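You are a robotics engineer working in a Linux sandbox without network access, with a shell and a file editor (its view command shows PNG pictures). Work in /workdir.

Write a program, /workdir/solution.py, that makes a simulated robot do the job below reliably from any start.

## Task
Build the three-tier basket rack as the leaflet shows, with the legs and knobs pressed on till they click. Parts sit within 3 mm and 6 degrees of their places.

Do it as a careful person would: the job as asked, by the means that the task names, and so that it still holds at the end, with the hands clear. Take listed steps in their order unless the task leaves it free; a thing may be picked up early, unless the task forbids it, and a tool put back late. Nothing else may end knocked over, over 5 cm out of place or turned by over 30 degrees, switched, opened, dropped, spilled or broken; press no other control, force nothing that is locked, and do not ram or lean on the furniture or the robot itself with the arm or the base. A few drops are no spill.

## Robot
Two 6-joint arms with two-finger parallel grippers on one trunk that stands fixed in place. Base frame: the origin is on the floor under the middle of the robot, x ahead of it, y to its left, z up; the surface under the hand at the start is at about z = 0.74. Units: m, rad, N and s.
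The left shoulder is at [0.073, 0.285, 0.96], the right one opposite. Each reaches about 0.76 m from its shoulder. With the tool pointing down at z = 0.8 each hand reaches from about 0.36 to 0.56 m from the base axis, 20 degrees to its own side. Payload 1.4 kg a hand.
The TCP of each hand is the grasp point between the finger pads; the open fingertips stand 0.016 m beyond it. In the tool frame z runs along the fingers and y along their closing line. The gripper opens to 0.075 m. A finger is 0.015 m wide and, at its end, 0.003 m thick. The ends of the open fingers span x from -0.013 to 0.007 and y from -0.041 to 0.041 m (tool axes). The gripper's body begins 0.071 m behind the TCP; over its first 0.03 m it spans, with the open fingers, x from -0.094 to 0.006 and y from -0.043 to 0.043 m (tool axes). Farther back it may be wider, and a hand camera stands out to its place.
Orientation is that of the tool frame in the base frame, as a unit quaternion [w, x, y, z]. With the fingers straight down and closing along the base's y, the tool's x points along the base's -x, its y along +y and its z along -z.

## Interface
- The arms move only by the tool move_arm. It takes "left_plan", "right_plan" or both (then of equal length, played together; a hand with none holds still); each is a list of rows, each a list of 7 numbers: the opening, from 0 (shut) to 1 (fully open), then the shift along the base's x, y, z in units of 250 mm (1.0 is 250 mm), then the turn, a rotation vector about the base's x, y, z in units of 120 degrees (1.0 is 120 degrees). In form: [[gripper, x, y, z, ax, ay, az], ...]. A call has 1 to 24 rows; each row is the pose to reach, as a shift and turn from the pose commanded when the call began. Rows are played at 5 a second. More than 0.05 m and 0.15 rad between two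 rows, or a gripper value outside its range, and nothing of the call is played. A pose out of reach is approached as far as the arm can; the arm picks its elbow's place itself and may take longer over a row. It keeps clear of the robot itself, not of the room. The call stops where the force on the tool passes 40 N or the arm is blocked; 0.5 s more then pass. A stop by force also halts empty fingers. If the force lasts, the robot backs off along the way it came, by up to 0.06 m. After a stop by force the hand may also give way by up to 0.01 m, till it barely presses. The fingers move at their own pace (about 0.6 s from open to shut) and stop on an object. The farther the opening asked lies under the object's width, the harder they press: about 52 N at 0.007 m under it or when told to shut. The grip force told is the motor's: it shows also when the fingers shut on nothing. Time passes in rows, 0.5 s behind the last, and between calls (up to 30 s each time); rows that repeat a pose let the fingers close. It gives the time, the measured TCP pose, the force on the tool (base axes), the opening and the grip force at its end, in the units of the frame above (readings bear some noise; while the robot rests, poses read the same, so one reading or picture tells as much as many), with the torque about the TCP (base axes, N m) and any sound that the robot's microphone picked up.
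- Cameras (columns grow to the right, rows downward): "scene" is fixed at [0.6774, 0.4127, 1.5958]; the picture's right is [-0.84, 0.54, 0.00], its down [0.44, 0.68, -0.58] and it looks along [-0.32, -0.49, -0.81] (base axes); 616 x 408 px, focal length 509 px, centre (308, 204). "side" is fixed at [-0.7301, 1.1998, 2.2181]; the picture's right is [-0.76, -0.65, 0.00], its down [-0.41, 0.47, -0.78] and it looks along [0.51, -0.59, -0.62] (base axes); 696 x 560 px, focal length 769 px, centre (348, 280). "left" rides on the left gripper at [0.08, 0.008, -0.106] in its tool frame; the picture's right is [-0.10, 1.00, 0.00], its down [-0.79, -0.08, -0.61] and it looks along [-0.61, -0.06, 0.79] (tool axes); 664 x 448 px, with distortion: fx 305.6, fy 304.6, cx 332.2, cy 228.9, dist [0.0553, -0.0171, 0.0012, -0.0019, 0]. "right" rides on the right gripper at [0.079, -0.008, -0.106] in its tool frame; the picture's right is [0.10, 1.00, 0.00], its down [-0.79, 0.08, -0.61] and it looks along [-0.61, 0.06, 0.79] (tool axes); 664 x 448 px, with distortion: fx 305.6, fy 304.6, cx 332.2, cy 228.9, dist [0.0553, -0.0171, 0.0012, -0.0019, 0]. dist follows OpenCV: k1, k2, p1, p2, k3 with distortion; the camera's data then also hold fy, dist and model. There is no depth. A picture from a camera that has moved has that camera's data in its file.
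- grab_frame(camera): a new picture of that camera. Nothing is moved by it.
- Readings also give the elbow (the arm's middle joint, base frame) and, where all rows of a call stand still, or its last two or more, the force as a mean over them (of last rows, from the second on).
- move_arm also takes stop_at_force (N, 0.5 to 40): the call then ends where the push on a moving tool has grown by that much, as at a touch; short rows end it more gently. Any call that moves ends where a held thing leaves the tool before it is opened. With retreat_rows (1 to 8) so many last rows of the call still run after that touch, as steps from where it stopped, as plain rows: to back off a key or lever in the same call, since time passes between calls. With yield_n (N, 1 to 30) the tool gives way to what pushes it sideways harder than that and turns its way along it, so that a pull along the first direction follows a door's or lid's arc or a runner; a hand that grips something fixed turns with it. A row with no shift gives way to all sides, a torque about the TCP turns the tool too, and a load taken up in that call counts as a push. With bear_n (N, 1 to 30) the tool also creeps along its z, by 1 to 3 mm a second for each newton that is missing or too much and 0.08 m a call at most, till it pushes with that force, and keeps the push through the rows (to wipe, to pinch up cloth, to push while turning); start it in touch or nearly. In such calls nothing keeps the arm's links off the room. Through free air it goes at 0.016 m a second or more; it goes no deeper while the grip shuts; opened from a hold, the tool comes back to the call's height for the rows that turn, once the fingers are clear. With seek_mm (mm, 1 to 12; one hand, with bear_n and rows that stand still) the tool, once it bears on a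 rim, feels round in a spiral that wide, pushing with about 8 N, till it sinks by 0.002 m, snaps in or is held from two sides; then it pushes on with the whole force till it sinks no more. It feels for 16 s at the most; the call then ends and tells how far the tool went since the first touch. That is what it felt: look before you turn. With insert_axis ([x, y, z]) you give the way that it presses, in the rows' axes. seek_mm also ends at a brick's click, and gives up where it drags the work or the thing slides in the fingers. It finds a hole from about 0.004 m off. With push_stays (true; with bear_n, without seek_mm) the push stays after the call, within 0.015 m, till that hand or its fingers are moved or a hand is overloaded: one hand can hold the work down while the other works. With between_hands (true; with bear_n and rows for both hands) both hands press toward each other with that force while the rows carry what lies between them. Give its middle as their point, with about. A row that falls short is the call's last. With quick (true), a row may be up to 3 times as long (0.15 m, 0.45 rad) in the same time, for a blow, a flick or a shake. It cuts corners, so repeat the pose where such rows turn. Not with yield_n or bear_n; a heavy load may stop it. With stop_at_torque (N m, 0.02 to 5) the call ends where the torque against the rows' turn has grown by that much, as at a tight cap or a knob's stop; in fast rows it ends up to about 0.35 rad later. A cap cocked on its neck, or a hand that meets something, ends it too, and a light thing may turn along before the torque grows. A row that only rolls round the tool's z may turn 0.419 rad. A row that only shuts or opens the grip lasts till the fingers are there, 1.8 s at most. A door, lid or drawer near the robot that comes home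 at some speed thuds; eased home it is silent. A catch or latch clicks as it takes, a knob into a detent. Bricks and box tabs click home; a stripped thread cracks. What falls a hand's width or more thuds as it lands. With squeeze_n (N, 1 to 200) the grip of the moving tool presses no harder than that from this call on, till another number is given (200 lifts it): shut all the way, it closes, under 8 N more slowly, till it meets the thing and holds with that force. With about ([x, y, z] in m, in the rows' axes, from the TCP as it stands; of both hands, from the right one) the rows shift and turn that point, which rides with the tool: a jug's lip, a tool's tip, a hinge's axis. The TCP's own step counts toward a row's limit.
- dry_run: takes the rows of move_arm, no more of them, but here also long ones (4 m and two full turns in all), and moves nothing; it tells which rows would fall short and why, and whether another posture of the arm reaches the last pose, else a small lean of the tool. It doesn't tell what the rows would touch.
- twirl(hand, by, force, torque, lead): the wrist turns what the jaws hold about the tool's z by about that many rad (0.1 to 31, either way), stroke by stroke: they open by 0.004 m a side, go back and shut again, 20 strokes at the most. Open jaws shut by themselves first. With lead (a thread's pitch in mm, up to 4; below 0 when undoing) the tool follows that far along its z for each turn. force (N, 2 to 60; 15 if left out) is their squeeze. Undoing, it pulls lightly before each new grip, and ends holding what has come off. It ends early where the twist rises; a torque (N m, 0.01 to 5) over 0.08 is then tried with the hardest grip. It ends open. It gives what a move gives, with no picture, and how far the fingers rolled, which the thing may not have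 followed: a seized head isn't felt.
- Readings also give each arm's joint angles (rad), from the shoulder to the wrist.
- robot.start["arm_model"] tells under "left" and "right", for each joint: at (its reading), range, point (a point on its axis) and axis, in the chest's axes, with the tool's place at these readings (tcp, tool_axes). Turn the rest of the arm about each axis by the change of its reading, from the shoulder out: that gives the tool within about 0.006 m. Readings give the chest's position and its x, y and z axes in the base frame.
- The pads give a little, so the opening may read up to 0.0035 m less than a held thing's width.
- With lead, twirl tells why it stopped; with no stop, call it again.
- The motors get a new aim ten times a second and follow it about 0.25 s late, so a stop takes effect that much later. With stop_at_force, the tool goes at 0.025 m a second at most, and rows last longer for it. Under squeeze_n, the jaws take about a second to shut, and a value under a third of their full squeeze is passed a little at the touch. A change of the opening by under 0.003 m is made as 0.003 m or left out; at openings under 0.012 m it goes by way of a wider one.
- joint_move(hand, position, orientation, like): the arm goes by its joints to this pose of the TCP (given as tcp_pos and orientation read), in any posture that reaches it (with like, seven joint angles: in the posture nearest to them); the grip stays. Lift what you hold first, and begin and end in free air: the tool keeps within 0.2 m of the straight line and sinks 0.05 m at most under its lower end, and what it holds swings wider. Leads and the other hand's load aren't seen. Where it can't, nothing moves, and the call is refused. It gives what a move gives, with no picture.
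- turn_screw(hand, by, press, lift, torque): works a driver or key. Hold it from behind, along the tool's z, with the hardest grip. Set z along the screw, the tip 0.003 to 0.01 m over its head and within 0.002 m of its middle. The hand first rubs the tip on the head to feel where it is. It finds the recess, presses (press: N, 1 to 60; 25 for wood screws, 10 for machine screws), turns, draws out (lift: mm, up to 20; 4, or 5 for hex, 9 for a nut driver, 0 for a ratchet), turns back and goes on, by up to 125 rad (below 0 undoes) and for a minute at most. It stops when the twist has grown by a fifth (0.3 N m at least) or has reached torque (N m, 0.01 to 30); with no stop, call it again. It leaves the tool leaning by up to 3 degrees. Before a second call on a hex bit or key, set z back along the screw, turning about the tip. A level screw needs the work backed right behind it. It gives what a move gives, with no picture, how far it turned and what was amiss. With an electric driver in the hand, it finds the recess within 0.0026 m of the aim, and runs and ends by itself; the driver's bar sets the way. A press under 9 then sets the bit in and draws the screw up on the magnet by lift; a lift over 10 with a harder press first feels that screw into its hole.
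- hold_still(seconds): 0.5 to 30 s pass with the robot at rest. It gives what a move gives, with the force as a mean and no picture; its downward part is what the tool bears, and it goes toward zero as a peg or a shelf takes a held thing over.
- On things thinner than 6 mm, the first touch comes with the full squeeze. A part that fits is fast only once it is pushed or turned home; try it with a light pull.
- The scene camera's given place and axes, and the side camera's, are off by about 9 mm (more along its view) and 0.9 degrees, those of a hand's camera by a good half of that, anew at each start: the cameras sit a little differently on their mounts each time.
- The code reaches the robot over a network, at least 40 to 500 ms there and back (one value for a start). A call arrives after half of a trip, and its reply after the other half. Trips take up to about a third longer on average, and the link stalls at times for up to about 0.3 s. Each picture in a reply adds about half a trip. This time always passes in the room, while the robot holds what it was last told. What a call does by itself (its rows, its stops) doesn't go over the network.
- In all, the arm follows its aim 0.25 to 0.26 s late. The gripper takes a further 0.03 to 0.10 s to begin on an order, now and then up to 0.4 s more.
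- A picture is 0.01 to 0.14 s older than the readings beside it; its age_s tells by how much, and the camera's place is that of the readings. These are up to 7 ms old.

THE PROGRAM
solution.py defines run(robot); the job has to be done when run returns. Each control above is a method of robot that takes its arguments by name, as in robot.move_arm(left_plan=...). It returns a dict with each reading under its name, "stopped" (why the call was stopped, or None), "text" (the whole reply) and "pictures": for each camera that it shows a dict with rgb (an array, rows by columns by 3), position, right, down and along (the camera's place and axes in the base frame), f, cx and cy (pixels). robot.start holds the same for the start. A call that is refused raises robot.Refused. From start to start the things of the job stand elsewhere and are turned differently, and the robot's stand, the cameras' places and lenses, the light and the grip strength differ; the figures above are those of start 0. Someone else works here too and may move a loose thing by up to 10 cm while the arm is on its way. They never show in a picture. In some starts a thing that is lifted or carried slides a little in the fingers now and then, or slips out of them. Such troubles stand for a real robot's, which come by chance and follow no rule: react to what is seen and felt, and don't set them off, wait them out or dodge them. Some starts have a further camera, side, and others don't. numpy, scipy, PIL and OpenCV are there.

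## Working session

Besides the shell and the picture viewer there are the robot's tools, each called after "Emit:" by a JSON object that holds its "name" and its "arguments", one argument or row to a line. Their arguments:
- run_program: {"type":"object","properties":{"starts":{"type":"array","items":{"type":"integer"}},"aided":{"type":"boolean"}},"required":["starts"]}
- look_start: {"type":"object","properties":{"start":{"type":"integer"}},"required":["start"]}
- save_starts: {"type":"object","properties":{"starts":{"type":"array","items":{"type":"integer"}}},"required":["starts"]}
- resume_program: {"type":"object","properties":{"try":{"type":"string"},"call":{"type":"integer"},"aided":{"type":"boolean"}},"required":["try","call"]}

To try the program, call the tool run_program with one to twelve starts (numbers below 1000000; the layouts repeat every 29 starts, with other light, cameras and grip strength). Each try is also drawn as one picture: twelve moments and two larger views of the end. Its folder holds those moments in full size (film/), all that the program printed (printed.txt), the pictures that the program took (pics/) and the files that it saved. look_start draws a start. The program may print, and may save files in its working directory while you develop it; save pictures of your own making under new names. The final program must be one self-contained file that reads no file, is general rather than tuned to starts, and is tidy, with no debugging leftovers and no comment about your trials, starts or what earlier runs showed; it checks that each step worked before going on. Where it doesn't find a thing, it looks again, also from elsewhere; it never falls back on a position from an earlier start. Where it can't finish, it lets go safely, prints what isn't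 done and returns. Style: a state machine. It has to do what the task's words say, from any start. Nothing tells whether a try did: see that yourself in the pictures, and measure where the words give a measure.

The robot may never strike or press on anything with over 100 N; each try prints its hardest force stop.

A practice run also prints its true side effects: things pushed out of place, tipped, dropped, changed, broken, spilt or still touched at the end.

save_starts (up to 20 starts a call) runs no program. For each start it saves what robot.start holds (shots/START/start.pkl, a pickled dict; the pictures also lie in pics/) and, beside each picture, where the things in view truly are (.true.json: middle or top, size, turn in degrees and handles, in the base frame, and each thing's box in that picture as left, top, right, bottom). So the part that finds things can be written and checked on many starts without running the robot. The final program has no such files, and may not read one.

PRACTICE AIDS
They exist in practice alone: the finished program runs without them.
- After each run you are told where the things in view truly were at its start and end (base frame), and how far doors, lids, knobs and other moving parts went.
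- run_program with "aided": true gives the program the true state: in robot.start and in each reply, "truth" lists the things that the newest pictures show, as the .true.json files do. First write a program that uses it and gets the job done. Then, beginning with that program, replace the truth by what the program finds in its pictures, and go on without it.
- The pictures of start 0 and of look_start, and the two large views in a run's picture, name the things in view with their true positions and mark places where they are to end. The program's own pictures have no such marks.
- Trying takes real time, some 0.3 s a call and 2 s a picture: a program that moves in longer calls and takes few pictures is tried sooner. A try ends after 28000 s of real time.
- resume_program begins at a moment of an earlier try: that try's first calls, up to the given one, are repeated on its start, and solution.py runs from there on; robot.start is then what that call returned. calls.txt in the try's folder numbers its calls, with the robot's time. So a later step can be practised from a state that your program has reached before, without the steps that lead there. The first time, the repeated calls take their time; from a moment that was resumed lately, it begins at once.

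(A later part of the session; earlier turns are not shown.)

```bash
cd /workdir; cat src/l_hands.py
```

```text
# ---------------------------------------------------------------- the rack

PITCH = 101.2 * MM
STUD = 12 * MM
HOVER = 20 * MM
PRESSES = (19, 23, 27, 31)


class Seat(Node):
    """Where a part is to go. Over the last `depth` of its way down it slides on to what is there. A cup is brought
    in sideways, along its seat's y, till it leans on the wall."""

    def __init__(self, kind, colour, place, parent=None, depth=0.0):
        super().__init__(place, parent)
        self.kind, self.colour, self.depth = kind, colour, depth
        self.ghost = Part(kind, colour, np.eye(4), self)
        self.part = None
        self.rise = depth + HOVER * (1.5 if kind is BASKET and parent else 1)
        self.clicks = parent is not None and kind in (LEG, KNOB)
        self.sideways = EY * (parent is not None and kind is CUP)

    def takes(self, part):
        return (self.kind, self.colour) == (part.kind, part.colour)

    def over(self, height, short=0.0):
        return raised(self.world() @ pose(-short * self.sideways), height)


def leaflet():
    """The leaflet's steps, each a list of seats. The first seat is the rack's site on the bench."""
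    steps, basket = [], None
    for colour, post in zip(TIERS, [(LEG, "white"), (LEG, "white"), (KNOB, "black")]):
        basket = Seat(BASKET, colour, pose(PITCH * EZ), basket, STUD if basket else 0.0)
        steps += [[basket], [Seat(DIVIDER, "white", flat_pose(0, 0, FLOOR, 90 * DEG), basket, 36 * MM)],
                  [Seat(*post, pose(point), basket, STUD) for point in POSTS]]
    return steps + [[Seat(CUP, "blue", flat_pose(end * 113 * MM, 0, 0, end * 90 * DEG), basket, 16 * MM) for end in (-1, 1)]]


# ---------------------------------------------------------------- what the hands do

ARM_PLAY = np.array([1.5 * MM] * 3 + [0.3 * DEG] * 3)
PINCH_PLAY = np.array([3 * MM, 0.4 * MM, 3 * MM, 0.7 * DEG, 4 * DEG, 0.7 * DEG])
EDGE_ON_PLAY = PINCH_PLAY * [0.001, 1, 0.001, 1, 0.001, 1]
SLIDES = lattice((9, 0.75), 0, (9, 1.5), 0, (15, 1.875), 0)
WIDE_SLIDES = lattice((24, 1.5), 0, (24, 3), 0, (60, 3.75), 0)
SHIFTS = lattice((9, 1), (9, 1), (9, 1.5), 0, 0, 0)
SKIDS = lattice((24, 1.5), (24, 1.5), 0, 0, 0, (6, 1.5))


def lift_of(part):
    return 0.03 if part.world()[2, 3] > TABLE + 4 * MM and part.kind in (DIVIDER, BASKET, CUP) else 0.02


def size_of(way):
    """The length of a nudge, a degree counting about as much as a millimetre."""
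    return np.linalg.norm(way * [1, 1, 1, 0.05, 0.05, 0.05])


class Hands:
    def __init__(self, rig, world, planner, mover, scout):
        self.rig, self.world, self.planner, self.mover, self.scout = rig, world, planner, mover, scout

    def take(self, stance):
        """Look at a part from close by, grip it and lift it."""
        arm, grasp, part = stance.arm, stance.grasp, stance.at
        arm.trim = np.eye(4)
        for _ in range(3):
            before = stance.tool
            self.mover.travel(arm, arm.angles(backed(before, STANDOFF)), grasp.opening, shake=0.75)
            self.scout.focus(arm, part)
            place = part.kind.nearest_spin(part.world(), stance.place)
            stances = self.planner.stances(arm, [grasp], place[None], lift_of(part), [part])
            if not stances:
                raise Trouble(f"there is no room to grip the {part.kind.name} that way")
            stance = stances[0]
            log("restance", gap(stance.tool, before) * S6)
            if size_of(gap(stance.tool, before)) < 8 * MM:
                break
        lift = lift_of(part)
        self.close(arm, part, grasp, stance.place)
        self.mover.glide(arm, raised(arm.node.place, lift))
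        arm.trim = np.eye(4)
        arm.update()
        if part.kind is BASKET:
            self.find_held(self.rig.look(arm), arm)

    def rake(self, stroke):
        """Look at a part from close by, rake it nearer and look for it again."""
        arm, part = stroke.arm, stroke.at
        arm.trim = np.eye(4)
        self.rig.grip(arm, 0.0)
        self.mover.travel(arm, stroke.sweep[1], shake=0.75)
        self.scout.focus(arm, part, 0.4)
        strokes = self.planner.strokes(arm, part, [part])
        if not strokes:
            raise Trouble(f"there is no room to rake the {part.kind.name} nearer")
        stroke = min(strokes, key=lambda new: new.cost + 30 * size_of(gap(new.tool, stroke.tool)))
        self.mover.travel(arm, stroke.sweep[1], shake=0.75)
        self.scout.forget(part)
        self.mover.glide(arm, *stroke.tools[1:3], step=4 * MM)
        log("raked", gap(arm.node.place, stroke.tools[2]) * S6, arm.force)
        self.mover.glide(arm, stroke.tools[3], shake=0.75)
        self.scout.observe(self.rig.look(arm))

    def close(self, arm, part, grasp, place):
        """Move in and shut the fingers on a part that is at this pose."""
        self.mover.glide(arm, backed(place @ grasp.tool, 0.025), place @ grasp.tool, shake=0.625)
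        log("at grasp", gap(arm.node.place, place @ grasp.tool) * S6)
        self.rig.grip(arm, 0.0)
        log("closed", arm.width * 1e3, grasp.width * 1e3)
        if not max(grasp.width - 4.5 * MM, MM) < arm.width < grasp.width + 2 * MM:
            self.rig.grip(arm, grasp.opening)
            self.mover.glide(arm, backed(arm.node.place, STANDOFF))
            raise Trouble(f"the fingers didn't get the {part.kind.name}")
        self.world.remove(part)
        self.world.parts.append(part)
        part.credit(1.0)
        off = gap(inv(arm.node.place) @ place @ grasp.tool, np.eye(4))
        arm.pinch.place = nudge(np.eye(4), off * [1, 0, 1, 0, 1, 0])
        part.place, part.parent = inv(grasp.tool), arm.pinch
        arm.held, arm.grasp = part, grasp

    def hand_over(self, give, receive):
        """One hand holds the part out, and the other takes it."""
        giver, taker, part = give.arm, receive.arm, give.arm.held
        self.mover.travel(giver, give.q, shake=0.75)
        self.sight(giver)
        taker.trim = np.eye(4)
        place = part.kind.nearest_spin(part.world(), receive.place)
        self.mover.travel(taker, taker.angles(backed(place @ receive.grasp.tool, STANDOFF)), receive.grasp.opening, shake=0.75)
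        view = self.rig.look(taker)
        before = giver.node.place  # DEV
        seen = locate(view, [part], {giver.node: 1.5 * ARM_PLAY}, self.world.bodies() + giver.gripper(), (SHIFTS, 3))
        log("  pass fit", gap(giver.node.place, before) * S6, f"shown {seen.shown:.2f} score {seen.score:.2f} edges {seen.edges:.2f}")
        show(view, [part], giver.gripper())
        if seen.edges < MADE_OUT or seen.shown < 0.3:
            raise Trouble(f"the {taker.side} hand can't make out the {part.kind.name}")
        giver.trim = giver.node.place @ inv(giver.tool(giver.q))
        self.close(taker, part, receive.grasp, part.kind.nearest_spin(part.world(), receive.place))
        self.let_go(giver)
        self.mover.park(giver)

    def let_go(self, arm):
        """Open the fingers and draw them back."""
        arm.held, arm.sag = None, SAG
        self.rig.grip(arm, arm.grasp.opening)
        self.mover.glide(arm, backed(arm.node.place, STANDOFF))

    def holding(self, arm):
        """The stance of an arm with the grasp that it turns out to have."""
        part = arm.held
        arm.grasp = Grasp(inv(arm.pinch.place @ part.place), arm.grasp.width, 0)
        arm.pinch.place, part.place = np.eye(4), inv(arm.grasp.tool)
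        stance = Stance(arm, arm.grasp, part.world(), arm.q, 0)
        stance.at = part
        return stance

    def find_held(self, view, arm):
        """Find how the part lies in the fingers, and return the play it was given, or None if it can't be made out.
        A hand sees its own divider only edge-on."""
        part, play, searches = arm.held, PINCH_PLAY, (SLIDES, WIDE_SLIDES)
        if part.kind is BASKET:
            searches = (3, 30) + searches
        elif part.kind is DIVIDER:
            play, searches = EDGE_ON_PLAY, (3,)
        before = arm.pinch.place  # DEV
        seen = locate(view, [part], {arm.pinch: play}, self.world.bodies(), searches)
        log("  held", part.kind.name, f"shown {seen.shown:.2f} score {seen.score:.2f} edges {seen.edges:.2f}", gap(arm.pinch.place, before) * S6)
        if size_of(gap(arm.pinch.place, np.eye(4))) > 9 * MM:
            show(view, [part], self.world.bodies())
            raise Trouble(f"the {part.kind.name} has slid in the fingers")
        return play if seen.edges > MADE_OUT or part.kind is DIVIDER else None

    def look_across(self, arm, seat):
        """Have the other hand look at the face of a divider that is held over its seat, to find how it lies in the fingers."""
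        view = self.scout.face(arm.other, arm.held, arm.held.world()[:3, 1])
        self.mover.park(arm.other)
        others = self.world.bodies() + arm.fingers()
        log("  across view", bool(view))
        if view and locate(view, [seat.parent.part], {view: 2 * ARM_PLAY}, others, (12, 3, SKIDS)).edges > MADE_OUT:
            before = arm.pinch.place  # DEV
            locate(view, [arm.held], {arm.pinch: PINCH_PLAY}, others, (SLIDES, WIDE_SLIDES), 0.65)
            seen = Evidence(view, arm.held, others)  # DEV
            log("  ACROSS", f"facing {unit(arm.held.middle() - view.world()[:3, 3]) @ arm.held.world()[:3, 1]:.2f} shown {seen.shown:.2f} score {seen.score:.2f} edges {seen.edges:.2f}", gap(arm.pinch.place, before) * S6)
            show(view, [arm.held, seat.parent.part], others)

    def find_rack(self, view, arm, basket):
        """Find where the hand is by a basket of the rack. Returns the play of what was moved, and the parts to see."""
        free = {basket.chain()[-1]: loose(3 * MM, 2 * DEG, 0.01 * MM, 0.01 * DEG), arm.node: ARM_PLAY}
        free.setdefault(basket, loose(0.5 * MM, 0.3 * DEG, 0.5 * MM, 0.3 * DEG))
        parts = sorted((part for part in self.world.parts if part.built and basket in part.chain()),
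                       key=lambda part: part is not basket.part)
        priors = [node.place for node in free]  # DEV
        seen = locate(view, parts[:1], free, self.world.bodies(), (12, 3, 30, SKIDS))
        log("  rack", f"shown {seen.shown:.2f} score {seen.score:.2f} edges {seen.edges:.2f}", [gap(n.place, p) * S6 for n, p in zip(free, priors)])
        if seen.edges < MADE_OUT:
            show(view, parts, self.world.bodies())
            raise Lost(f"the {basket.colour} basket isn't where it was")
        return free, parts

    def sight(self, arm, seat=None, held=True):
        """Find in a picture how the part lies in the fingers, and where the hand is by the basket that has the seat."""
        view = self.rig.look(arm)
        if held and (play := self.find_held(view, arm)) is None:
            show(view, [arm.held], self.world.bodies())
            raise Trouble(f"the {arm.held.kind.name} in the fingers can't be made out")
        free, bodies = self.find_rack(view, arm, seat.parent) if seat else ({}, [])
        if held:
            free[arm.pinch], bodies = play, [arm.held] + bodies
        Fit([view], free, bodies, self.world.bodies(), reach=3)
        arm.trim = arm.node.place @ inv(arm.tool(arm.q))
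        show(view, bodies, self.world.bodies())

    def tool_for(self, arm, place):
        """The tool's pose that has the held part at a pose that looks like this one."""
        return arm.held.kind.nearest_spin(place, arm.held.world()) @ inv(arm.pinch.place @ arm.held.place)

    def miss(self, arm, place):
        return gap(arm.held.world(), arm.held.kind.nearest_spin(place, arm.held.world()))

    def hover(self, stance):
        """Carry the part to just over its seat."""
        arm, seat = stance.arm, stance.at
        place = seat.kind.nearest_spin(seat.over(seat.rise, 12 * MM), stance.place)
        self.mover.travel(arm, arm.angles(place @ inv(arm.pinch.place @ arm.held.place)), shake=1.0)
        if seat.kind is BASKET and not arm.adrift:
            arm.sag = np.clip(arm.q - arm.aim, -0.06, 0.06)

    def lay(self, stance):
        """Set the held part down on the bench."""
        arm, part, seat = stance.arm, stance.arm.held, stance.at
        self.hover(stance)
        self.find_held(self.rig.look(arm), arm)
        self.mover.glide(arm, self.tool_for(arm, seat.over(4 * MM)))
        self.mover.glide(arm, self.tool_for(arm, seat.over(-1.5 * MM)), shake=0.5, step=3 * MM)
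        log("laid", self.miss(arm, seat.world()) * S6)
        if self.miss(arm, seat.world())[2] > 7 * MM:
            self.withdraw(arm, seat)
            raise Trouble(f"something lies under the {part.kind.name}")
        part.place, part.parent = part.kind.level(part.world(), part.kind.nearest_spin(seat.world(), part.world())), None
        self.let_go(arm)
        self.scout.focus(arm, part)

    def peek(self, arm, seat):
        """Look past a held basket, from wherever nearby most of the rack's top shows."""
        view, centre = self.rig.look(arm), self.tool_for(arm, seat.over(seat.rise))
        others, here, options = self.world.bodies(), arm.node.place, []
        below = [part for part in self.world.parts if part.built and seat.parent in part.chain()]
        for shift in np.vstack([ring(0, 0, 0, radius, 12) for radius in (0.04, 0.06, 0.08, 0.1)]):
            q, slack = arm.solve(inv(arm.trim) @ pose(shift) @ centre)
            if slack > 0.05 and self.world.room(*arm.balls(spaced([arm.q, q], 0.03), arm.width, arm.load()))[1:].min() > 6 * MM:
                arm.node.place = pose(shift) @ centre
                count = sum(len(view.outline(part, others)[0]) for part in below)
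                options.append((min(count, 550) - 2500 * np.linalg.norm(shift), arm.node.place))
        arm.node.place = here
        log("peek", max([round(count) for count, _ in options] + [-999]))
        self.mover.glide(arm, max(options, key=lambda option: option[0], default=(0, centre))[1], shake=1.0)
        self.sight(arm, seat)
        self.mover.glide(arm, self.tool_for(arm, seat.over(seat.rise - 5 * MM)))

    def align(self, arm, seat, dither):
        """Bring the part to just over where it starts to slide on."""
        for _ in range(3):
            self.mover.glide(arm, self.tool_for(arm, dither @ seat.over(seat.depth + 4 * MM, 5 * MM)), shake=1.0)
            sag = np.clip(arm.q - arm.aim, -0.06, 0.06)
            self.sight(arm, None if seat.kind is BASKET else seat)
            miss = self.miss(arm, dither @ seat.over(seat.depth + 4 * MM, 5 * MM))
            log("aligned", miss * S6)
            if size_of(miss * [1, 1, 0.3, 0.5, 0.5, 1]) < 1.1 * MM:
                break
            arm.sag = (arm.sag + sag) / 2

    def sink(self, arm, seat, dither, start, end):
        """Lower the part gently from one height to another, wiggle it if it sticks, and say whether it got there."""
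        above, tool = (self.tool_for(arm, dither @ seat.over(height, -2 * MM)) for height in (start, end))
        self.mover.glide(arm, above, tool, step=2.5 * MM)
        log("down", end * 1e3, self.miss(arm, seat.world()) * S6, arm.force)
        point = (arm.node.place[:3, 3] + seat.world()[:3, 3]) / 2 if seat.kind is BASKET else seat.world()[:3, 3]
        nudging = -(0.5 if end else 3.5) * EZ
        self.rig.push(arm, arm.angles(tool), point, nudging, shake=0.7)
        log("nudged", self.miss(arm, seat.world()) * S6, arm.force)
        stuck = self.miss(arm, seat.over(end))[2]
        if stuck < 7 * MM:
            return True
        for way in 4.5 * MM * self.bearings(arm, seat):
            self.rig.push(arm, arm.angles(pose(way + (stuck - 6 * MM) * EZ) @ tool), point, -EZ, shake=0.7)
            log("wiggled", self.miss(arm, seat.world()) * S6, arm.force)
            if self.miss(arm, seat.over(end))[2] < stuck - 3 * MM:
                self.rig.push(arm, arm.angles(tool), point, nudging, shake=0.7)
                break
        return self.miss(arm, seat.over(end))[2] < 7 * MM

    def enter(self, arm, seat, dither):
        """Lower the part, a long way in stages, and say whether a picture shows that it went on."""
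        heights = [seat.depth + 3 * MM] + [23 * MM, 12 * MM] * (seat.kind is DIVIDER) + [0]
        for start, end in zip(heights, heights[1:]):
            if not self.sink(arm, seat, dither, start, end):
                break
        self.sight(arm, None if seat.kind is BASKET else seat, held=not seat.clicks and seat.kind is not DIVIDER)
        miss = self.miss(arm, seat.world())
        log("seen", miss * S6)
        return (np.linalg.norm(miss[:3] * ([0.6, 0.6, 1] if seat.clicks else 1)) < 6 * MM
                and np.linalg.norm(miss[3:]) < (2.5 if seat.kind is BASKET else 7) * DEG)

    @staticmethod
    def bearings(arm, seat):
        """Four level directions; the first two lie along the camera's line of sight, where it judges worst."""
        along = unit((seat.world()[:3, 3] - apply(arm.node.place, CAMERA)) * [1, 1, 0])
        return np.array([-along, along, cross(along, EZ), cross(EZ, along)])

    def slide_on(self, arm, seat):
        """Try till the part goes on, each time a little aside of the last."""
        clicks = self.rig.clicks
        for way in [np.zeros(3)] * (2 if seat.kind is DIVIDER else 1) + list(self.bearings(arm, seat)):
            self.sight(arm, None if seat.kind is BASKET else seat)
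            if seat.kind is BASKET:
                self.peek(arm, seat)
            elif seat.kind is DIVIDER:
                self.look_across(arm, seat)
                self.sight(arm, seat)
            self.align(arm, seat, pose(2.5 * MM * way))
            if self.enter(arm, seat, pose(2.5 * MM * way)) or seat.clicks and self.rig.clicks > clicks:
                return
            if seat.kind is DIVIDER and self.miss(arm, seat.world())[2] < seat.depth - 6 * MM:
                self.unwedge(arm, seat)
            self.withdraw(arm, seat)
        raise Trouble(f"the {seat.kind.name} won't go on")

    def unwedge(self, arm, seat):
        """Set straight a divider that went in askew, lest it take the basket along when it is drawn out."""
        self.look_across(arm, seat)
        self.mover.glide(arm, self.tool_for(arm, seat.over(self.miss(arm, seat.world())[2])), shake=1.0, step=2.5 * MM)

    def withdraw(self, arm, seat):
        height = seat.rise - max(self.miss(arm, seat.world())[2], 0)
        if height > 3 * MM:
            self.mover.glide(arm, raised(arm.node.place, height), shake=0.75)

    def press(self, arm, seat, clicks):
        """Press harder and harder till the part clicks. The push leans toward the rack's middle, lest the rack tip."""
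        point, site = seat.world()[:3, 3], seat.chain()[-1].world()[:3, 3]
        way = unit(unit((site - point) * [1, 1, 0]) * 0.1 - EZ)
        q = arm.angles(raised(arm.node.place, -self.miss(arm, seat.world())[2]))
        for force in PRESSES:
            self.rig.push(arm, q, point, force * way)
            log("pressed", force, self.rig.clicks - clicks, self.miss(arm, seat.world()) * S6)
            if self.rig.clicks > clicks:
                return
        raise Trouble(f"the {seat.kind.name} doesn't click")

    def mate(self, stance):
        """Slide the held part on to its seat, press it home if it is to click, and let go."""
        arm, part, seat = stance.arm, stance.arm.held, stance.at
        self.hover(stance)
        clicks = self.rig.clicks
        try:
            self.slide_on(arm, seat)
            if seat.clicks:
                self.press(arm, seat, clicks)
        except Trouble:
            if not (seat.clicks and self.rig.clicks > clicks):
                if arm.held:
                    self.withdraw(arm, seat)
                raise
        part.place, part.parent = seat.kind.nearest_spin(seat.world(), part.world()), None
        arm.held = None

    def check(self, arm, part, seat):
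        """Whether a picture shows the part on its seat; None if it doesn't show the part."""
        view, others = self.rig.look(arm), self.world.bodies()
        free, bodies = ({}, []) if seat.kind is BASKET else self.find_rack(view, arm, seat.parent)
        part.place = seat.kind.nearest_spin(seat.world(), part.place)
        play = loose(2 * MM, 2 * DEG, 2 * MM, 2 * DEG)
        seen = locate(view, [part], {part: play}, others, (3, SHIFTS) + (30,) * (part.colour != "white"))
        Fit([view], {part: play, **free}, [part] + bodies, others, reach=3)
        miss = gap(part.place, seat.kind.nearest_spin(seat.world(), part.place))
        log("CHECK", part.kind.name, f"shown {seen.shown:.2f} score {seen.score:.2f} edges {seen.edges:.2f}", miss * S6)
        show(view, [part] + bodies, others)
        if seen.edges > MADE_OUT:
            return bool(np.abs(miss[:3]).max() < 4 * MM and np.abs(miss[3:]).max() < (2 if seat.kind is BASKET else 5) * DEG)
        return None
```

```bash
cd /workdir; cat src/k_scout.py src/g_find.py
```

```text
# ---------------------------------------------------------------- looking for the parts

SURE = 0.2


def overlap(first, second):
    """Whether two parts can't both be where they seem to be."""
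    depth = -first.shape.distance(apply(inv(first.world()) @ second.world(), second.kind.skin)).min()
    return depth > 2.5 * MM or first.kind is second.kind and np.linalg.norm(first.middle() - second.middle()) < 0.4 * first.shape.radius


class Scout:
    """Keeps the world's list of parts true to the pictures."""

    def __init__(self, rig, world, mover):
        self.rig, self.world, self.mover = rig, world, mover
        self.spots = CELLS[3:-6:2, 4:-4:2, 0].reshape(-1, 3)
        self.unseen = np.where(self.spots[:, 1] < 0.42, 1.0, 0.2)
        self.searches = 0

    def of(self, kind, colour):
        """The parts of a kind, the surest first."""
        return sorted((part for part in self.world.bodies() if part.kind is kind and part.colour == colour),
                      key=lambda part: -part.trust())

    def sure(self, kind, colour):
        """The parts of a kind that the pictures bear out well and that have bench round them, as many as the kit has."""
        return [part for part in self.of(kind, colour) if part.trust() >= SURE and (
            part.parent or self.world.bare(ring(*part.middle(), part.shape.radius + 0.015)).mean() > 0.35)][:KIT[kind, colour]]

    def missing(self):
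        return [sort for sort, count in KIT.items() if len(self.sure(*sort)) < count]

    def observe(self, view, fitted=None):
        """Follow, drop and add loose parts by what a picture shows; one may have been fitted to it already."""
        doubts = []
        for part in [part for part in self.world.parts if part.parent is None and not part.built and part is not fitted]:
            seen = self.follow(view, part)
            seen.score -= UNUSUAL * part.kind.tipped(part.place)
            if seen.shown > 0.5 and seen.score < 0.8:
                doubts.append((part, seen))
        lacking = self.missing()
        for (kind, colour), count in KIT.items():
            doubted = [(part, seen) for part, seen in doubts if part.kind is kind and part.colour == colour]
            if not doubted and ((kind, colour) not in lacking or kind is DIVIDER and (HOLDER, "wood") in lacking):
                continue
            known = [body for part in self.world.parts if all(part is not d for d, _ in doubted)
                     for body in [part] + part.contents]
            for new in find(view, kind, colour, known):
                old = next((d for d in doubted if overlap(d[0], new)), None)
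                if old:
                    doubted.remove(old)
                    if new.score > old[1].score + 0.03:
                        old[0].place = new.place
                    old[0].credit(new.score)
                elif self.plausible(new):
                    new.credit(new.score)
                    self.world.parts.append(new)
            for part, seen in doubted:
                if seen.score < 0.45:
                    self.world.remove(part)
            for extra in self.of(kind, colour)[count + (count > 1):]:
                self.world.remove(extra)
        self.world.carve(view)

    def follow(self, view, part):
        """Fit a known part to a picture, and keep the fit if it is good and from about as near as the last."""
        others, before = self.world.bodies(), part.place
        seen = Evidence(view, part, others)
        if seen.shown < 0.12:
            return seen
        seen = settle(view, part, others, {part: loose(0.004, 0.08)}, (7, 3))
        distance = np.linalg.norm(part.middle() - view.world()[:3, 3]) / max(seen.shown, 0.1) ** 0.5
        moved = np.linalg.norm(part.place[:3, 3] - before[:3, 3]) > 0.01 * (1 + distance)
        if (seen.score > 0.6 or seen.edges > 0.75) and (distance < 1.3 * part.distance or moved and seen.score > 0.8):
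            part.place, part.distance = part.kind.level(part.place, before), distance
        else:
            part.place = before
        if seen.shown > 0.5 and seen.score >= 0.8:
            part.credit(seen.score)
        return seen

    def plausible(self, part):
        """Whether a new part lies on the bench, about within reach and clear of the others."""
        return (apply(part.place, part.kind.skin)[:, 0].min() > BENCH_LOW[0] - 0.01
                and min(np.linalg.norm((part.middle() - arm.foot)[:2]) for arm in self.rig.arms) < 0.71 + part.shape.radius
                and not any(overlap(body, part) for body in self.world.standing()))

    def viewpoint(self, arm, points, weights, count=300, heights=(0.88, 1.02), normal=None):
        """Angles from which a hand's camera sees much of these points, nearby, from above and, if given, along a normal."""
        centre = points[RANDOM.choice(len(points), count, p=weights / weights.sum())]
        azimuth = np.arctan2(centre[:, 1] - arm.foot[1], centre[:, 0] - arm.foot[0])
        tilt, swing, roll = RANDOM.uniform([-15, -35, -90], [45, 35, 90], (count, 3)).T * DEG
        axes = turns(azimuth, 2) @ turns(math.pi - tilt, 1) @ turns(swing, 0) @ turns(roll, 2)
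        sight = axes @ unit(np.array([-0.3, 0, 1]))
        drop = RANDOM.uniform(*heights, count) + 0.1 - centre[:, 2]
        eyes = centre + sight * (drop / np.minimum(sight[:, 2], -0.3))[:, None] + RANDOM.normal(0, 0.02, (count, 3))
        tools = poses(eyes - axes @ CAMERA, axes)
        q, slack = arm.solve(tools)
        facing = np.ones(count) if normal is None else (sight @ normal) ** 2
        ok = (slack > 0.1) & (sight[:, 2] < (-0.6 if normal is None else -0.52)) & (facing > 0.3)
        if ok.any():
            other = arm.other.balls(arm.other.q if arm.other.held else arm.other.parking, OPEN, arm.other.load())
            ok[ok] = self.world.room(*arm.balls(q[ok], OPEN), other=other) > 0.03
        gains = []
        for camera in tools[ok] @ arm.mount:
            seen = apply(inv(camera), points)
            x, y = (seen[:, :2] / np.maximum(seen[:, 2:], 1e-3)).T
            shown = (np.abs(x) < 0.95) & (y > -0.66) & (y < 0.12)
            gains.append((weights * shown / np.maximum(np.linalg.norm(seen, axis=1), 0.3) ** 2).sum())
        return [q[ok][k] for k in np.argsort(-facing[ok] * gains)[:4]]

    def visit(self, arm, viewpoints):
        """A picture from the first of these viewpoints that the arm can get to, fixed in the base frame."""
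        arm.trim = np.eye(4)
        for q in viewpoints:
            if self.mover.reach(arm, q, OPEN, shake=0.75):
                view = self.rig.look(arm)
                view.attach(None)
                return view
        return None

    def note(self, view):
        """Mark the spots of the bench that a picture showed well."""
        pixels, ok = view.shown(apply(inv(view.world()), self.spots))
        eye = view.world()[:3, 3]
        ok &= np.linalg.norm(self.spots - eye, axis=1) < 0.5
        for body in self.world.standing():
            into = inv(body.world())
            ok[ok] = np.isinf(body.shape.hit(apply(into, eye), (self.spots[ok] - eye) @ into[:3, :3].T))
        self.unseen[ok] *= 0.1

    def survey(self):
        """Look at the baskets from both hands to learn the arms' faults, and find the parts in these pictures."""
        self.world.carve(self.rig.overlook("scene"))
        for arm in self.rig.arms[::-1]:
            self.mover.park(arm)
        fixed = [self.rig.overlook(camera) for camera in ("scene", "side") if camera in self.rig.robot.start["pictures"]]
        wide = loose(0.02, 0.2, 0.012, 0.05)
        for view in fixed:
            self.world.carve(view)
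        rough = [part for colour in TIERS for part in find(fixed[0], BASKET, colour, [], BASKET.rests[:1], wide)[:1]]
        corners = np.array([apply(part.place, corner) for part in rough for corner in POSTS]).reshape(-1, 3)
        shots, sightings, unknown = [], [], np.where(self.world.clean(self.spots), 0.4, 1.5)
        for arm in self.rig.arms:
            count, weights = 0, np.where(np.linalg.norm(corners - arm.foot, axis=1) < 0.78, 25.0, 0.1)
            for _ in range(8):
                near = np.linalg.norm(self.spots - arm.foot, axis=1) < 0.7
                view = self.visit(arm, self.viewpoint(arm, np.vstack([self.spots, corners]),
                                                      np.append(self.unseen * near * unknown + 1e-3, weights), 120))
                if view:
                    shots.append((arm, arm.q, view))
                    self.note(view)
                    weights[view.shown(apply(inv(view.place), corners))[1]] *= 0.7
                    found = self.sightings(arm, view, wide)
                    sightings += found
                    count += bool(found)
                if count == 4:
                    break
        if not sightings:
            raise Trouble("no basket can be seen")
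        for colour, place in calibrate(self.rig.arms, sightings).items():
            self.world.parts.append(Part(BASKET, colour, place))
            self.world.parts[-1].credit(1.0)
        self.world.unknown[:], self.world.cleanness[:] = True, 0
        for camera, view in zip(list(self.rig.cameras), fixed):
            Fit([view], {view: [0.012] * 3 + [0.02] * 3}, self.world.parts, reach=20)
            self.rig.cameras[camera] = view.place
        for arm, q, view in shots:
            view.place = arm.tool(q) @ arm.mount
            self.observe(view)
        for view in fixed:
            self.world.carve(view)
        for arm in self.rig.arms:
            arm.update()

    @staticmethod
    def sightings(arm, view, free):
        found = []
        for colour in TIERS:
            for part in find(view, BASKET, colour, [], BASKET.rests[:1], free, 0.76)[:1]:
                fit = Fit([view], {part: 2 * free}, [part], reach=3)
                turn = np.kron(np.eye(2), arm.node.place[:3, :3].T)
                found.append((arm, arm.q, colour, inv(arm.node.place) @ part.place, turn @ fit.spread(part) @ turn.T))
        return found

    def focus(self, arm, part, least=0.6):
        """Find a part anew from close by, and by it how high the hand is."""
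        whole, view = part.parent if isinstance(part.parent, Part) else part, self.rig.look(arm)
        free = {whole: loose(4 * MM, 4 * DEG, 0.01 * MM, 0.01 * DEG), arm.node: loose(0.01 * MM, 0.01 * DEG, 3 * MM, 0.5 * DEG)}
        priors = whole.place, arm.node.place
        seen = settle(view, whole, self.world.bodies(), free, (7, 3, NUDGES, 20, 30))
        log("focus", part.kind.name, f"shown {seen.shown:.2f} score {seen.score:.2f} edges {seen.edges:.2f}", gap(whole.place, priors[0]) * S6, gap(arm.node.place, priors[1]) * S6)
        show(view, [whole] + whole.contents, self.world.bodies())
        if max(seen.score, seen.edges) < least:
            whole.place, arm.node.place = priors
            self.observe(view)
            self.doubt(whole)
            raise Trouble(f"the {whole.kind.name} can't be made out where it was")
        whole.place, whole.distance = whole.kind.level(whole.place, priors[0]), 0.2
        arm.trim = arm.node.place @ inv(arm.tool(arm.q))
        self.observe(view, whole if seen.score > 0.75 or whole.kind is not CUP else None)
        if part is not whole and (seen := Evidence(view, part, self.world.bodies())).score < least and seen.edges < 0.8:
            raise Trouble(f"the {part.kind.name} can't be made out in its holder")

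    def doubt(self, part):
        """Have the next search look for a part again, first where it was."""
        part.credits = 0.0
        self.unseen += 30 * self.around(part)

    def around(self, part):
        return np.exp(-(np.linalg.norm((self.spots - part.middle())[:, :2], axis=1) / 0.1) ** 2)

    def forget(self, part):
        self.doubt(part)
        self.world.remove(part)

    def face(self, arm, body, normal=None):
        """A picture of a body from some place over it."""
        points = apply(body.world(), body.kind.skin)
        heights = points[:, 2].max() + np.array([-0.03, 0.15])
        return self.visit(arm, self.viewpoint(arm, points, np.ones(len(points)), 4000, heights, normal))

    def refind(self, seat):
        """Find the rack anew by the basket on this seat, its top one."""
        site, free = seat.chain()[-1], [arm for arm in self.rig.arms if not arm.held]
        for attempt in range(5):
            view = self.face(free[attempt % len(free)], seat.part) if attempt else self.rig.overlook("scene")
            found = view and find(view, BASKET, seat.colour, [], BASKET.rests[:1], least=0.62, level=seat.world()[2, 3])
            if found:
                shift = BASKET.nearest_spin(found[0].place, seat.world()) @ inv(seat.world())
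                log("refound", attempt, found[0].score, gap(shift @ site.place, site.place) * S6)
                site.place = BASKET.level(shift @ site.place, site.place)
                return
        raise Trouble("the rack can't be found")

    def search(self):
        """Take one more picture: of where the bench has been seen least, or every other time of a part that is in doubt."""
        interest = self.unseen * np.where(self.world.clean(self.spots), 0.2, 1)
        doubtful = [part for sort in self.missing() for part in self.of(*sort) if part not in self.sure(*sort)]
        self.searches += 1
        if doubtful and self.searches % 2:
            interest = self.around(RANDOM.choice(doubtful))
        wants = [interest * (np.linalg.norm(self.spots - arm.foot, axis=1) < 0.76) for arm in self.rig.arms]
        arm, weights = max(zip(self.rig.arms, wants), key=lambda pair: pair[1].sum() * RANDOM.uniform(0.5, 1))
        view = self.visit(arm, self.viewpoint(arm, self.spots, weights + 1e-9))
        if view:
            self.observe(view)
            self.note(view)
        self.unseen *= 0.9
        self.unseen += 0.002


# ---------------------------------------------------------------- finding parts in a picture

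BENCH_LOW, BENCH_HIGH = np.array([0.19, -0.78]), np.array([0.87, 0.62])
MADE_OUT = 0.55
UNUSUAL = 0.09


def loose(shift, turn, lift=0.7 * MM, lean=0.2 * DEG):
    """Standard deviations of a pose that is free mostly in the plane."""
    return np.array([shift, shift, lift, lean, lean, turn])


class Evidence:
    """How well one picture bears out a body at its pose."""

    def __init__(self, view, body, others):
        match = Match(view, body, others, False)
        self.shown = self.edges = self.fill = self.spill = self.score = 0.0
        if match.outer.sum() < 12:
            return
        relative = inv(view.world()) @ body.world()
        self.shown = len(match.points) / max(len(body.shape.in_sight(inv(relative)[:3, 3])[0]), 1)
        match.search(1.5)
        self.edges = np.average((np.abs(match.errors()) < 1.0) & (match.weights > 0), weights=0.4 + 0.6 * match.outer)
        pixels, normals = view.project(match.in_camera())[match.outer], match.normals[match.outer]
        like = view.likeness(body.colour)
        self.fill = (sample(like, pixels[:, None] - normals[:, None] * [[2], [3.5], [5]]) > 0).any(1).mean()
        self.spill = (sample(like, pixels[:, None] + normals[:, None] * [[2.5], [4]]) > 0.3).all(1).mean()
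        self.score = 0.6 * self.edges + 0.4 * self.fill - 0.5 * self.spill + 0.08 * (body.kind is HOLDER)


def lattice(*steps):
    """Nudges on a grid, given by (largest, step) in mm or degrees for each of the six axes, or 0 for none."""
    ticks = [np.arange(-step[0], step[0] + 0.01, step[1]) if step else [0.0] for step in steps]
    return np.stack(np.meshgrid(*ticks), -1).reshape(-1, 6) * ([MM] * 3 + [DEG] * 3)


def locate(view, bodies, free, others, searches, least=MADE_OUT):
    """Fit the bodies in several ways from the same start, and keep the fit that bears the first of them out best. A
    search is a reach in pixels, or a lattice of nudges to be tried on the first free node."""
    nodes, best = list(free), None
    priors = [node.place for node in nodes]
    for search in searches:
        spreads, reach = dict(free), search
        if not np.isscalar(search):
            spreads[nodes[0]], reach = np.maximum(free[nodes[0]], search.max(0) / 3), 3
            view.scan(bodies, others, nodes[0], search, spreads[nodes[0]])
        Fit([view], spreads, bodies, others, reach)
        seen = Evidence(view, bodies[0], others)
        if not best or seen.edges > best[0].edges + 0.04:
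            best = seen, [node.place for node in nodes]
        for node, prior in zip(nodes, priors):
            node.place = prior
        if best[0].edges > 0.76:
            break
    for node, place in zip(nodes, best[1] if best[0].edges >= least else priors):
        node.place = place
    return best[0]


LEG_SIDES = np.vstack([ring(0, 0, z * MM, (10 if z < 60 else 5.5) * MM, 14) for z in range(2, 72, 4)])
LEG_MOUTH = np.vstack([ring(0, 0, 0, radius * MM, 8) for radius in (1.5, 3.5)])
ROLLS = lattice((24, 2), (4, 4 / 3), 0, 0, 0, (8, 4))
NUDGES = lattice((4, 1), (4, 1), 0, 0, 0, (6, 2))


def shading(view, leg, others, nudges):
    """The poses of a lying leg for nudges along, across and round it, and how well the picture has each white on
    top, dark in the socket and not white beyond its outline."""
    eye = apply(inv(leg.place), view.world()[:3, 3])
    top = LEG_SIDES[unit(LEG_SIDES * [1, 1, 0]) @ leg.place[2, :3] > 0.4]
    top = top[(leg.shape.hit(eye, top - eye) > 1 - 1.5 * MM / np.linalg.norm(eye)) & view.unhidden(leg, top, others)]
    top = top[view.shown(apply(inv(view.world()) @ leg.place, top))[1]]
    rim, _, normals, outer = view.outline(leg, others)
    frame = flat_pose(*leg.middle(), math.atan2(leg.place[1, 2], leg.place[0, 2]))
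    places = frame @ poses(nudges[:, :3], turns(nudges[:, 5], 2)) @ inv(frame) @ leg.place
    if len(top) < 8 or outer.sum() < 16:
        return places, np.zeros(len(places))
    cameras = inv(view.world()) @ places

    def share(colour, points, aside=0):
        pixels = view.project(points @ np.swapaxes(cameras[:, :3, :3], 1, 2) + cameras[:, None, :3, 3]) + aside
        return (1 + sample(view.likeness(colour), pixels).mean(1)) / 2

    socket, stud = np.clip(np.array([-1, 1]) * unit(eye)[2] / 2 - 0.1, 0, 0.25)
    return places, (share("white", top) - share("white", rim[outer][::2], 2 * normals[outer][::2])
                    - socket * (1 - share("dark", LEG_MOUTH)) - stud * share("dark", LEG_MOUTH + leg.shape.high * EZ))


def settle(view, part, others, free, searches):
    """Fit a loose part to a picture. A lying leg has too faint an outline, and is fitted by its shading, both ways round."""
    if part.kind is not LEG or abs(part.place[2, 2]) > 0.5:
        return locate(view, [part] + part.contents, free, others, searches, 0)
    fits, priors = [], [node.place for node in free]
    for turn in (0, math.pi):
        part.place = pose(part.middle()) @ flat_pose(0, 0, 0, turn) @ pose(-part.middle()) @ part.place
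        for _ in range(2):
            places, scores = shading(view, part, others, ROLLS)
            part.place = places[(scores - 0.1 * np.abs(ROLLS) @ [1, 1, 0, 0, 0, 0.05]).argmax()]
        seen = locate(view, [part], {**free, part: np.minimum(free[part], loose(2 * MM, 3 * DEG))}, others, (3, NUDGES), 0)
        seen.score = 0.35 * seen.edges + 0.65 * shading(view, part, others, np.zeros((1, 6)))[1][0]
        fits.append((seen, [node.place for node in free]))
        for node, prior in zip(free, priors):
            node.place = prior
    seen, places = fits[int(fits[1][0].score > fits[0][0].score + 0.01)]
    for node, place in zip(free, places):
        node.place = place
    return seen


def unexplained(view, colour, known):
    """The likeness to a colour, without what the known bodies account for or may hide."""
    like = view.likeness(colour)
    for body in known:
        mask = view.silhouette(body.shape, body.world())
        if body.colour == colour:
            like[cv2.dilate(mask, disc(3)) > 0] = 0
        else:
            like[(mask > 0) & (like < 0)] *= 0.3
    return like


class Blob:
    """A patch of one colour, in a window of the picture that is scaled to suit a kind of part."""

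    def __init__(self, view, kind, like, mask, floor):
        self.view, self.kind, self.floor = view, kind, floor
        self.centre = np.array([columns.mean(), rows.mean()])
        self.point = view.point_at(self.centre, floor + min(kind.shape.middle[2], 0.02))
        if self.point is None or (self.point[:2] < BENCH_LOW).any() or (self.point[:2] > BENCH_HIGH).any():
            self.point = None
            return
        seen = apply(inv(view.world()), self.point)
        reach = kind.shape.radius * view.focus[0] * np.linalg.norm(seen) / seen[2] ** 2
        self.scale, self.rim = min(1.0, 36 / reach), disc(int(min(reach, 36) / 6) + 1)
        self.area = len(rows) * self.scale ** 2
        self.low = np.array([columns.min(), rows.min()]) - 1.5 * reach
        size = ((np.array([columns.max(), rows.max()]) + 1.5 * reach - self.low) * self.scale).astype(int)
        near = np.where(cv2.dilate(mask, disc(3)) > 0, like, np.minimum(like, 0))
        to_window = np.c_[np.eye(2) * self.scale, (0.5 - self.low) * self.scale - 0.5]
        self.like, self.unlike = (cv2.warpAffine(cv2.blur(np.maximum(sign * near, 0), (round(1 / self.scale),) * 2),
                                                 to_window, tuple(int(n) for n in size)) for sign in (1, -1))

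    def drawn(self, place):
        return self.view.silhouette(self.kind.shape, place, self.scale, self.low, self.like.shape)

    def slid(self, place, start, end):
        """The pose slid along its floor as from one pixel to another."""
        start, end = (self.view.point_at(pixel, self.point[2]) for pixel in (start, end))
        return None if start is None or end is None else pose(end - start) @ place

    def guess(self, rest, yaw):
        """The pose of this rest and yaw whose silhouette overlaps the patch best, and that overlap."""
        place = flat_pose(self.point[0], self.point[1], self.floor, yaw) @ rest
        for _ in range(2):
            mask = self.drawn(place)
            m = cv2.moments(mask * (self.like + self.unlike + 0.05))
            if m["m00"] < 3 or self.area < 0.15 * m["m00"]:
                return 0.0, place
            centre = self.low + np.array([m["m10"], m["m01"]]) / m["m00"] / self.scale
            place = self.slid(place, centre, self.centre)
            if place is None:
                return 0.0, place
        mask = self.drawn(place)
        wide = cv2.dilate(mask, self.rim)
        x, y, w, h = cv2.boundingRect(wide)
        if w < 3:
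            return 0.0, place
        mask, wide = (a[y:y + h, x:x + w].astype(np.float32) for a in (mask, wide))
        inside, wrong, whole = (cv2.matchTemplate(a, b, cv2.TM_CCORR)
                                for a, b in ((self.like, mask), (self.unlike, mask), (self.like, wide)))
        overlap = inside / (whole + wrong + 0.2 * (mask.sum() - inside - wrong) + 1)
        _, best, _, at = cv2.minMaxLoc(overlap)
        place = self.slid(place, self.centre, self.centre + (np.array(at) - [x, y]) / self.scale)
        return (0.0 if place is None else best), place

    def guesses(self, rests):
        if self.point is None:
            return []
        return [self.guess(rest, yaw) for rest in rests
                for yaw in np.arange(0, 2 * math.pi / (self.kind.fold if abs(rest[2, 2]) > 0.99 else 1), 15 * DEG)]


def floor_under(view, mask, known):
    """The level of the basket's floor, or else the bench, on which a patch of the picture lies."""
    pixel, floors = np.argwhere(mask).mean(0)[::-1], [TABLE]
    for basket in known:
        if basket.kind is BASKET and basket.world()[2, 2] > 0.99:
            floor = basket.world()[2, 3] + FLOOR
            point = view.point_at(pixel, floor + 8 * MM)
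            if point is not None and (np.abs(apply(inv(basket.world()), point)[:2]) < POSTS[-1, :2]).all():
                floors.append(floor)
    return max(floors)


def find(view, kind, colour, known, rests=None, free=None, least=0.7, level=TABLE):
    """The parts of a kind that a picture shows besides the known bodies, best first."""
    found = []
    like = unexplained(view, colour, known)
    if kind is HOLDER:
        like = np.maximum(like, cv2.morphologyEx(np.minimum(like, 1), cv2.MORPH_CLOSE, disc(14)))
    solid = cv2.morphologyEx((like > 0.3).astype(np.uint8), cv2.MORPH_CLOSE, disc(1))
    count, labels, stats, _ = cv2.connectedComponentsWithStats(solid)
    blobs = [(labels == k).astype(np.uint8) for k in range(1, count) if stats[k, 4] > 40]
    while blobs:
        blob = blobs.pop()
        floor = level if kind in (BASKET, HOLDER) else floor_under(view, blob, known)
        options = Blob(view, kind, like, blob, floor).guesses(rests or kind.rests)
        options.sort(key=lambda option: -option[0])
        tried, best = [], None
        for score, place in options:
            if score < max(0.4, options[0][0] - 0.18) or len(tried) == 4:
                break
            if any(kind.alike(place, other) for other in tried):
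                continue
            tried.append(place)
            part = Part(kind, colour, place)
            seen = settle(view, part, known + found + part.contents, {part: loose(0.01, 0.2) if free is None else free},
                          (12 if kind.shape.radius > 0.04 else 7,))
            part.score = seen.score - 0.1 * (1 - seen.shown) - UNUSUAL * kind.tipped(place)
            if seen.shown > 0.4 and part.score > (best.score if best else least):
                part.distance = np.linalg.norm(part.middle() - view.world()[:3, 3]) / seen.shown ** 0.5
                part.place, best = kind.level(part.place, place) if free is None else part.place, part
        if best:
            found.append(best)
            taken = cv2.dilate(view.silhouette(kind.shape, best.place), disc(2)) > 0
            like[taken] = 0
            if (blob[taken] > 0).any() and blob[~taken].sum() > 0.25 * blob[taken].sum():
                blobs.append(blob * ~taken)
    return sorted(found, key=lambda part: -part.score)
```

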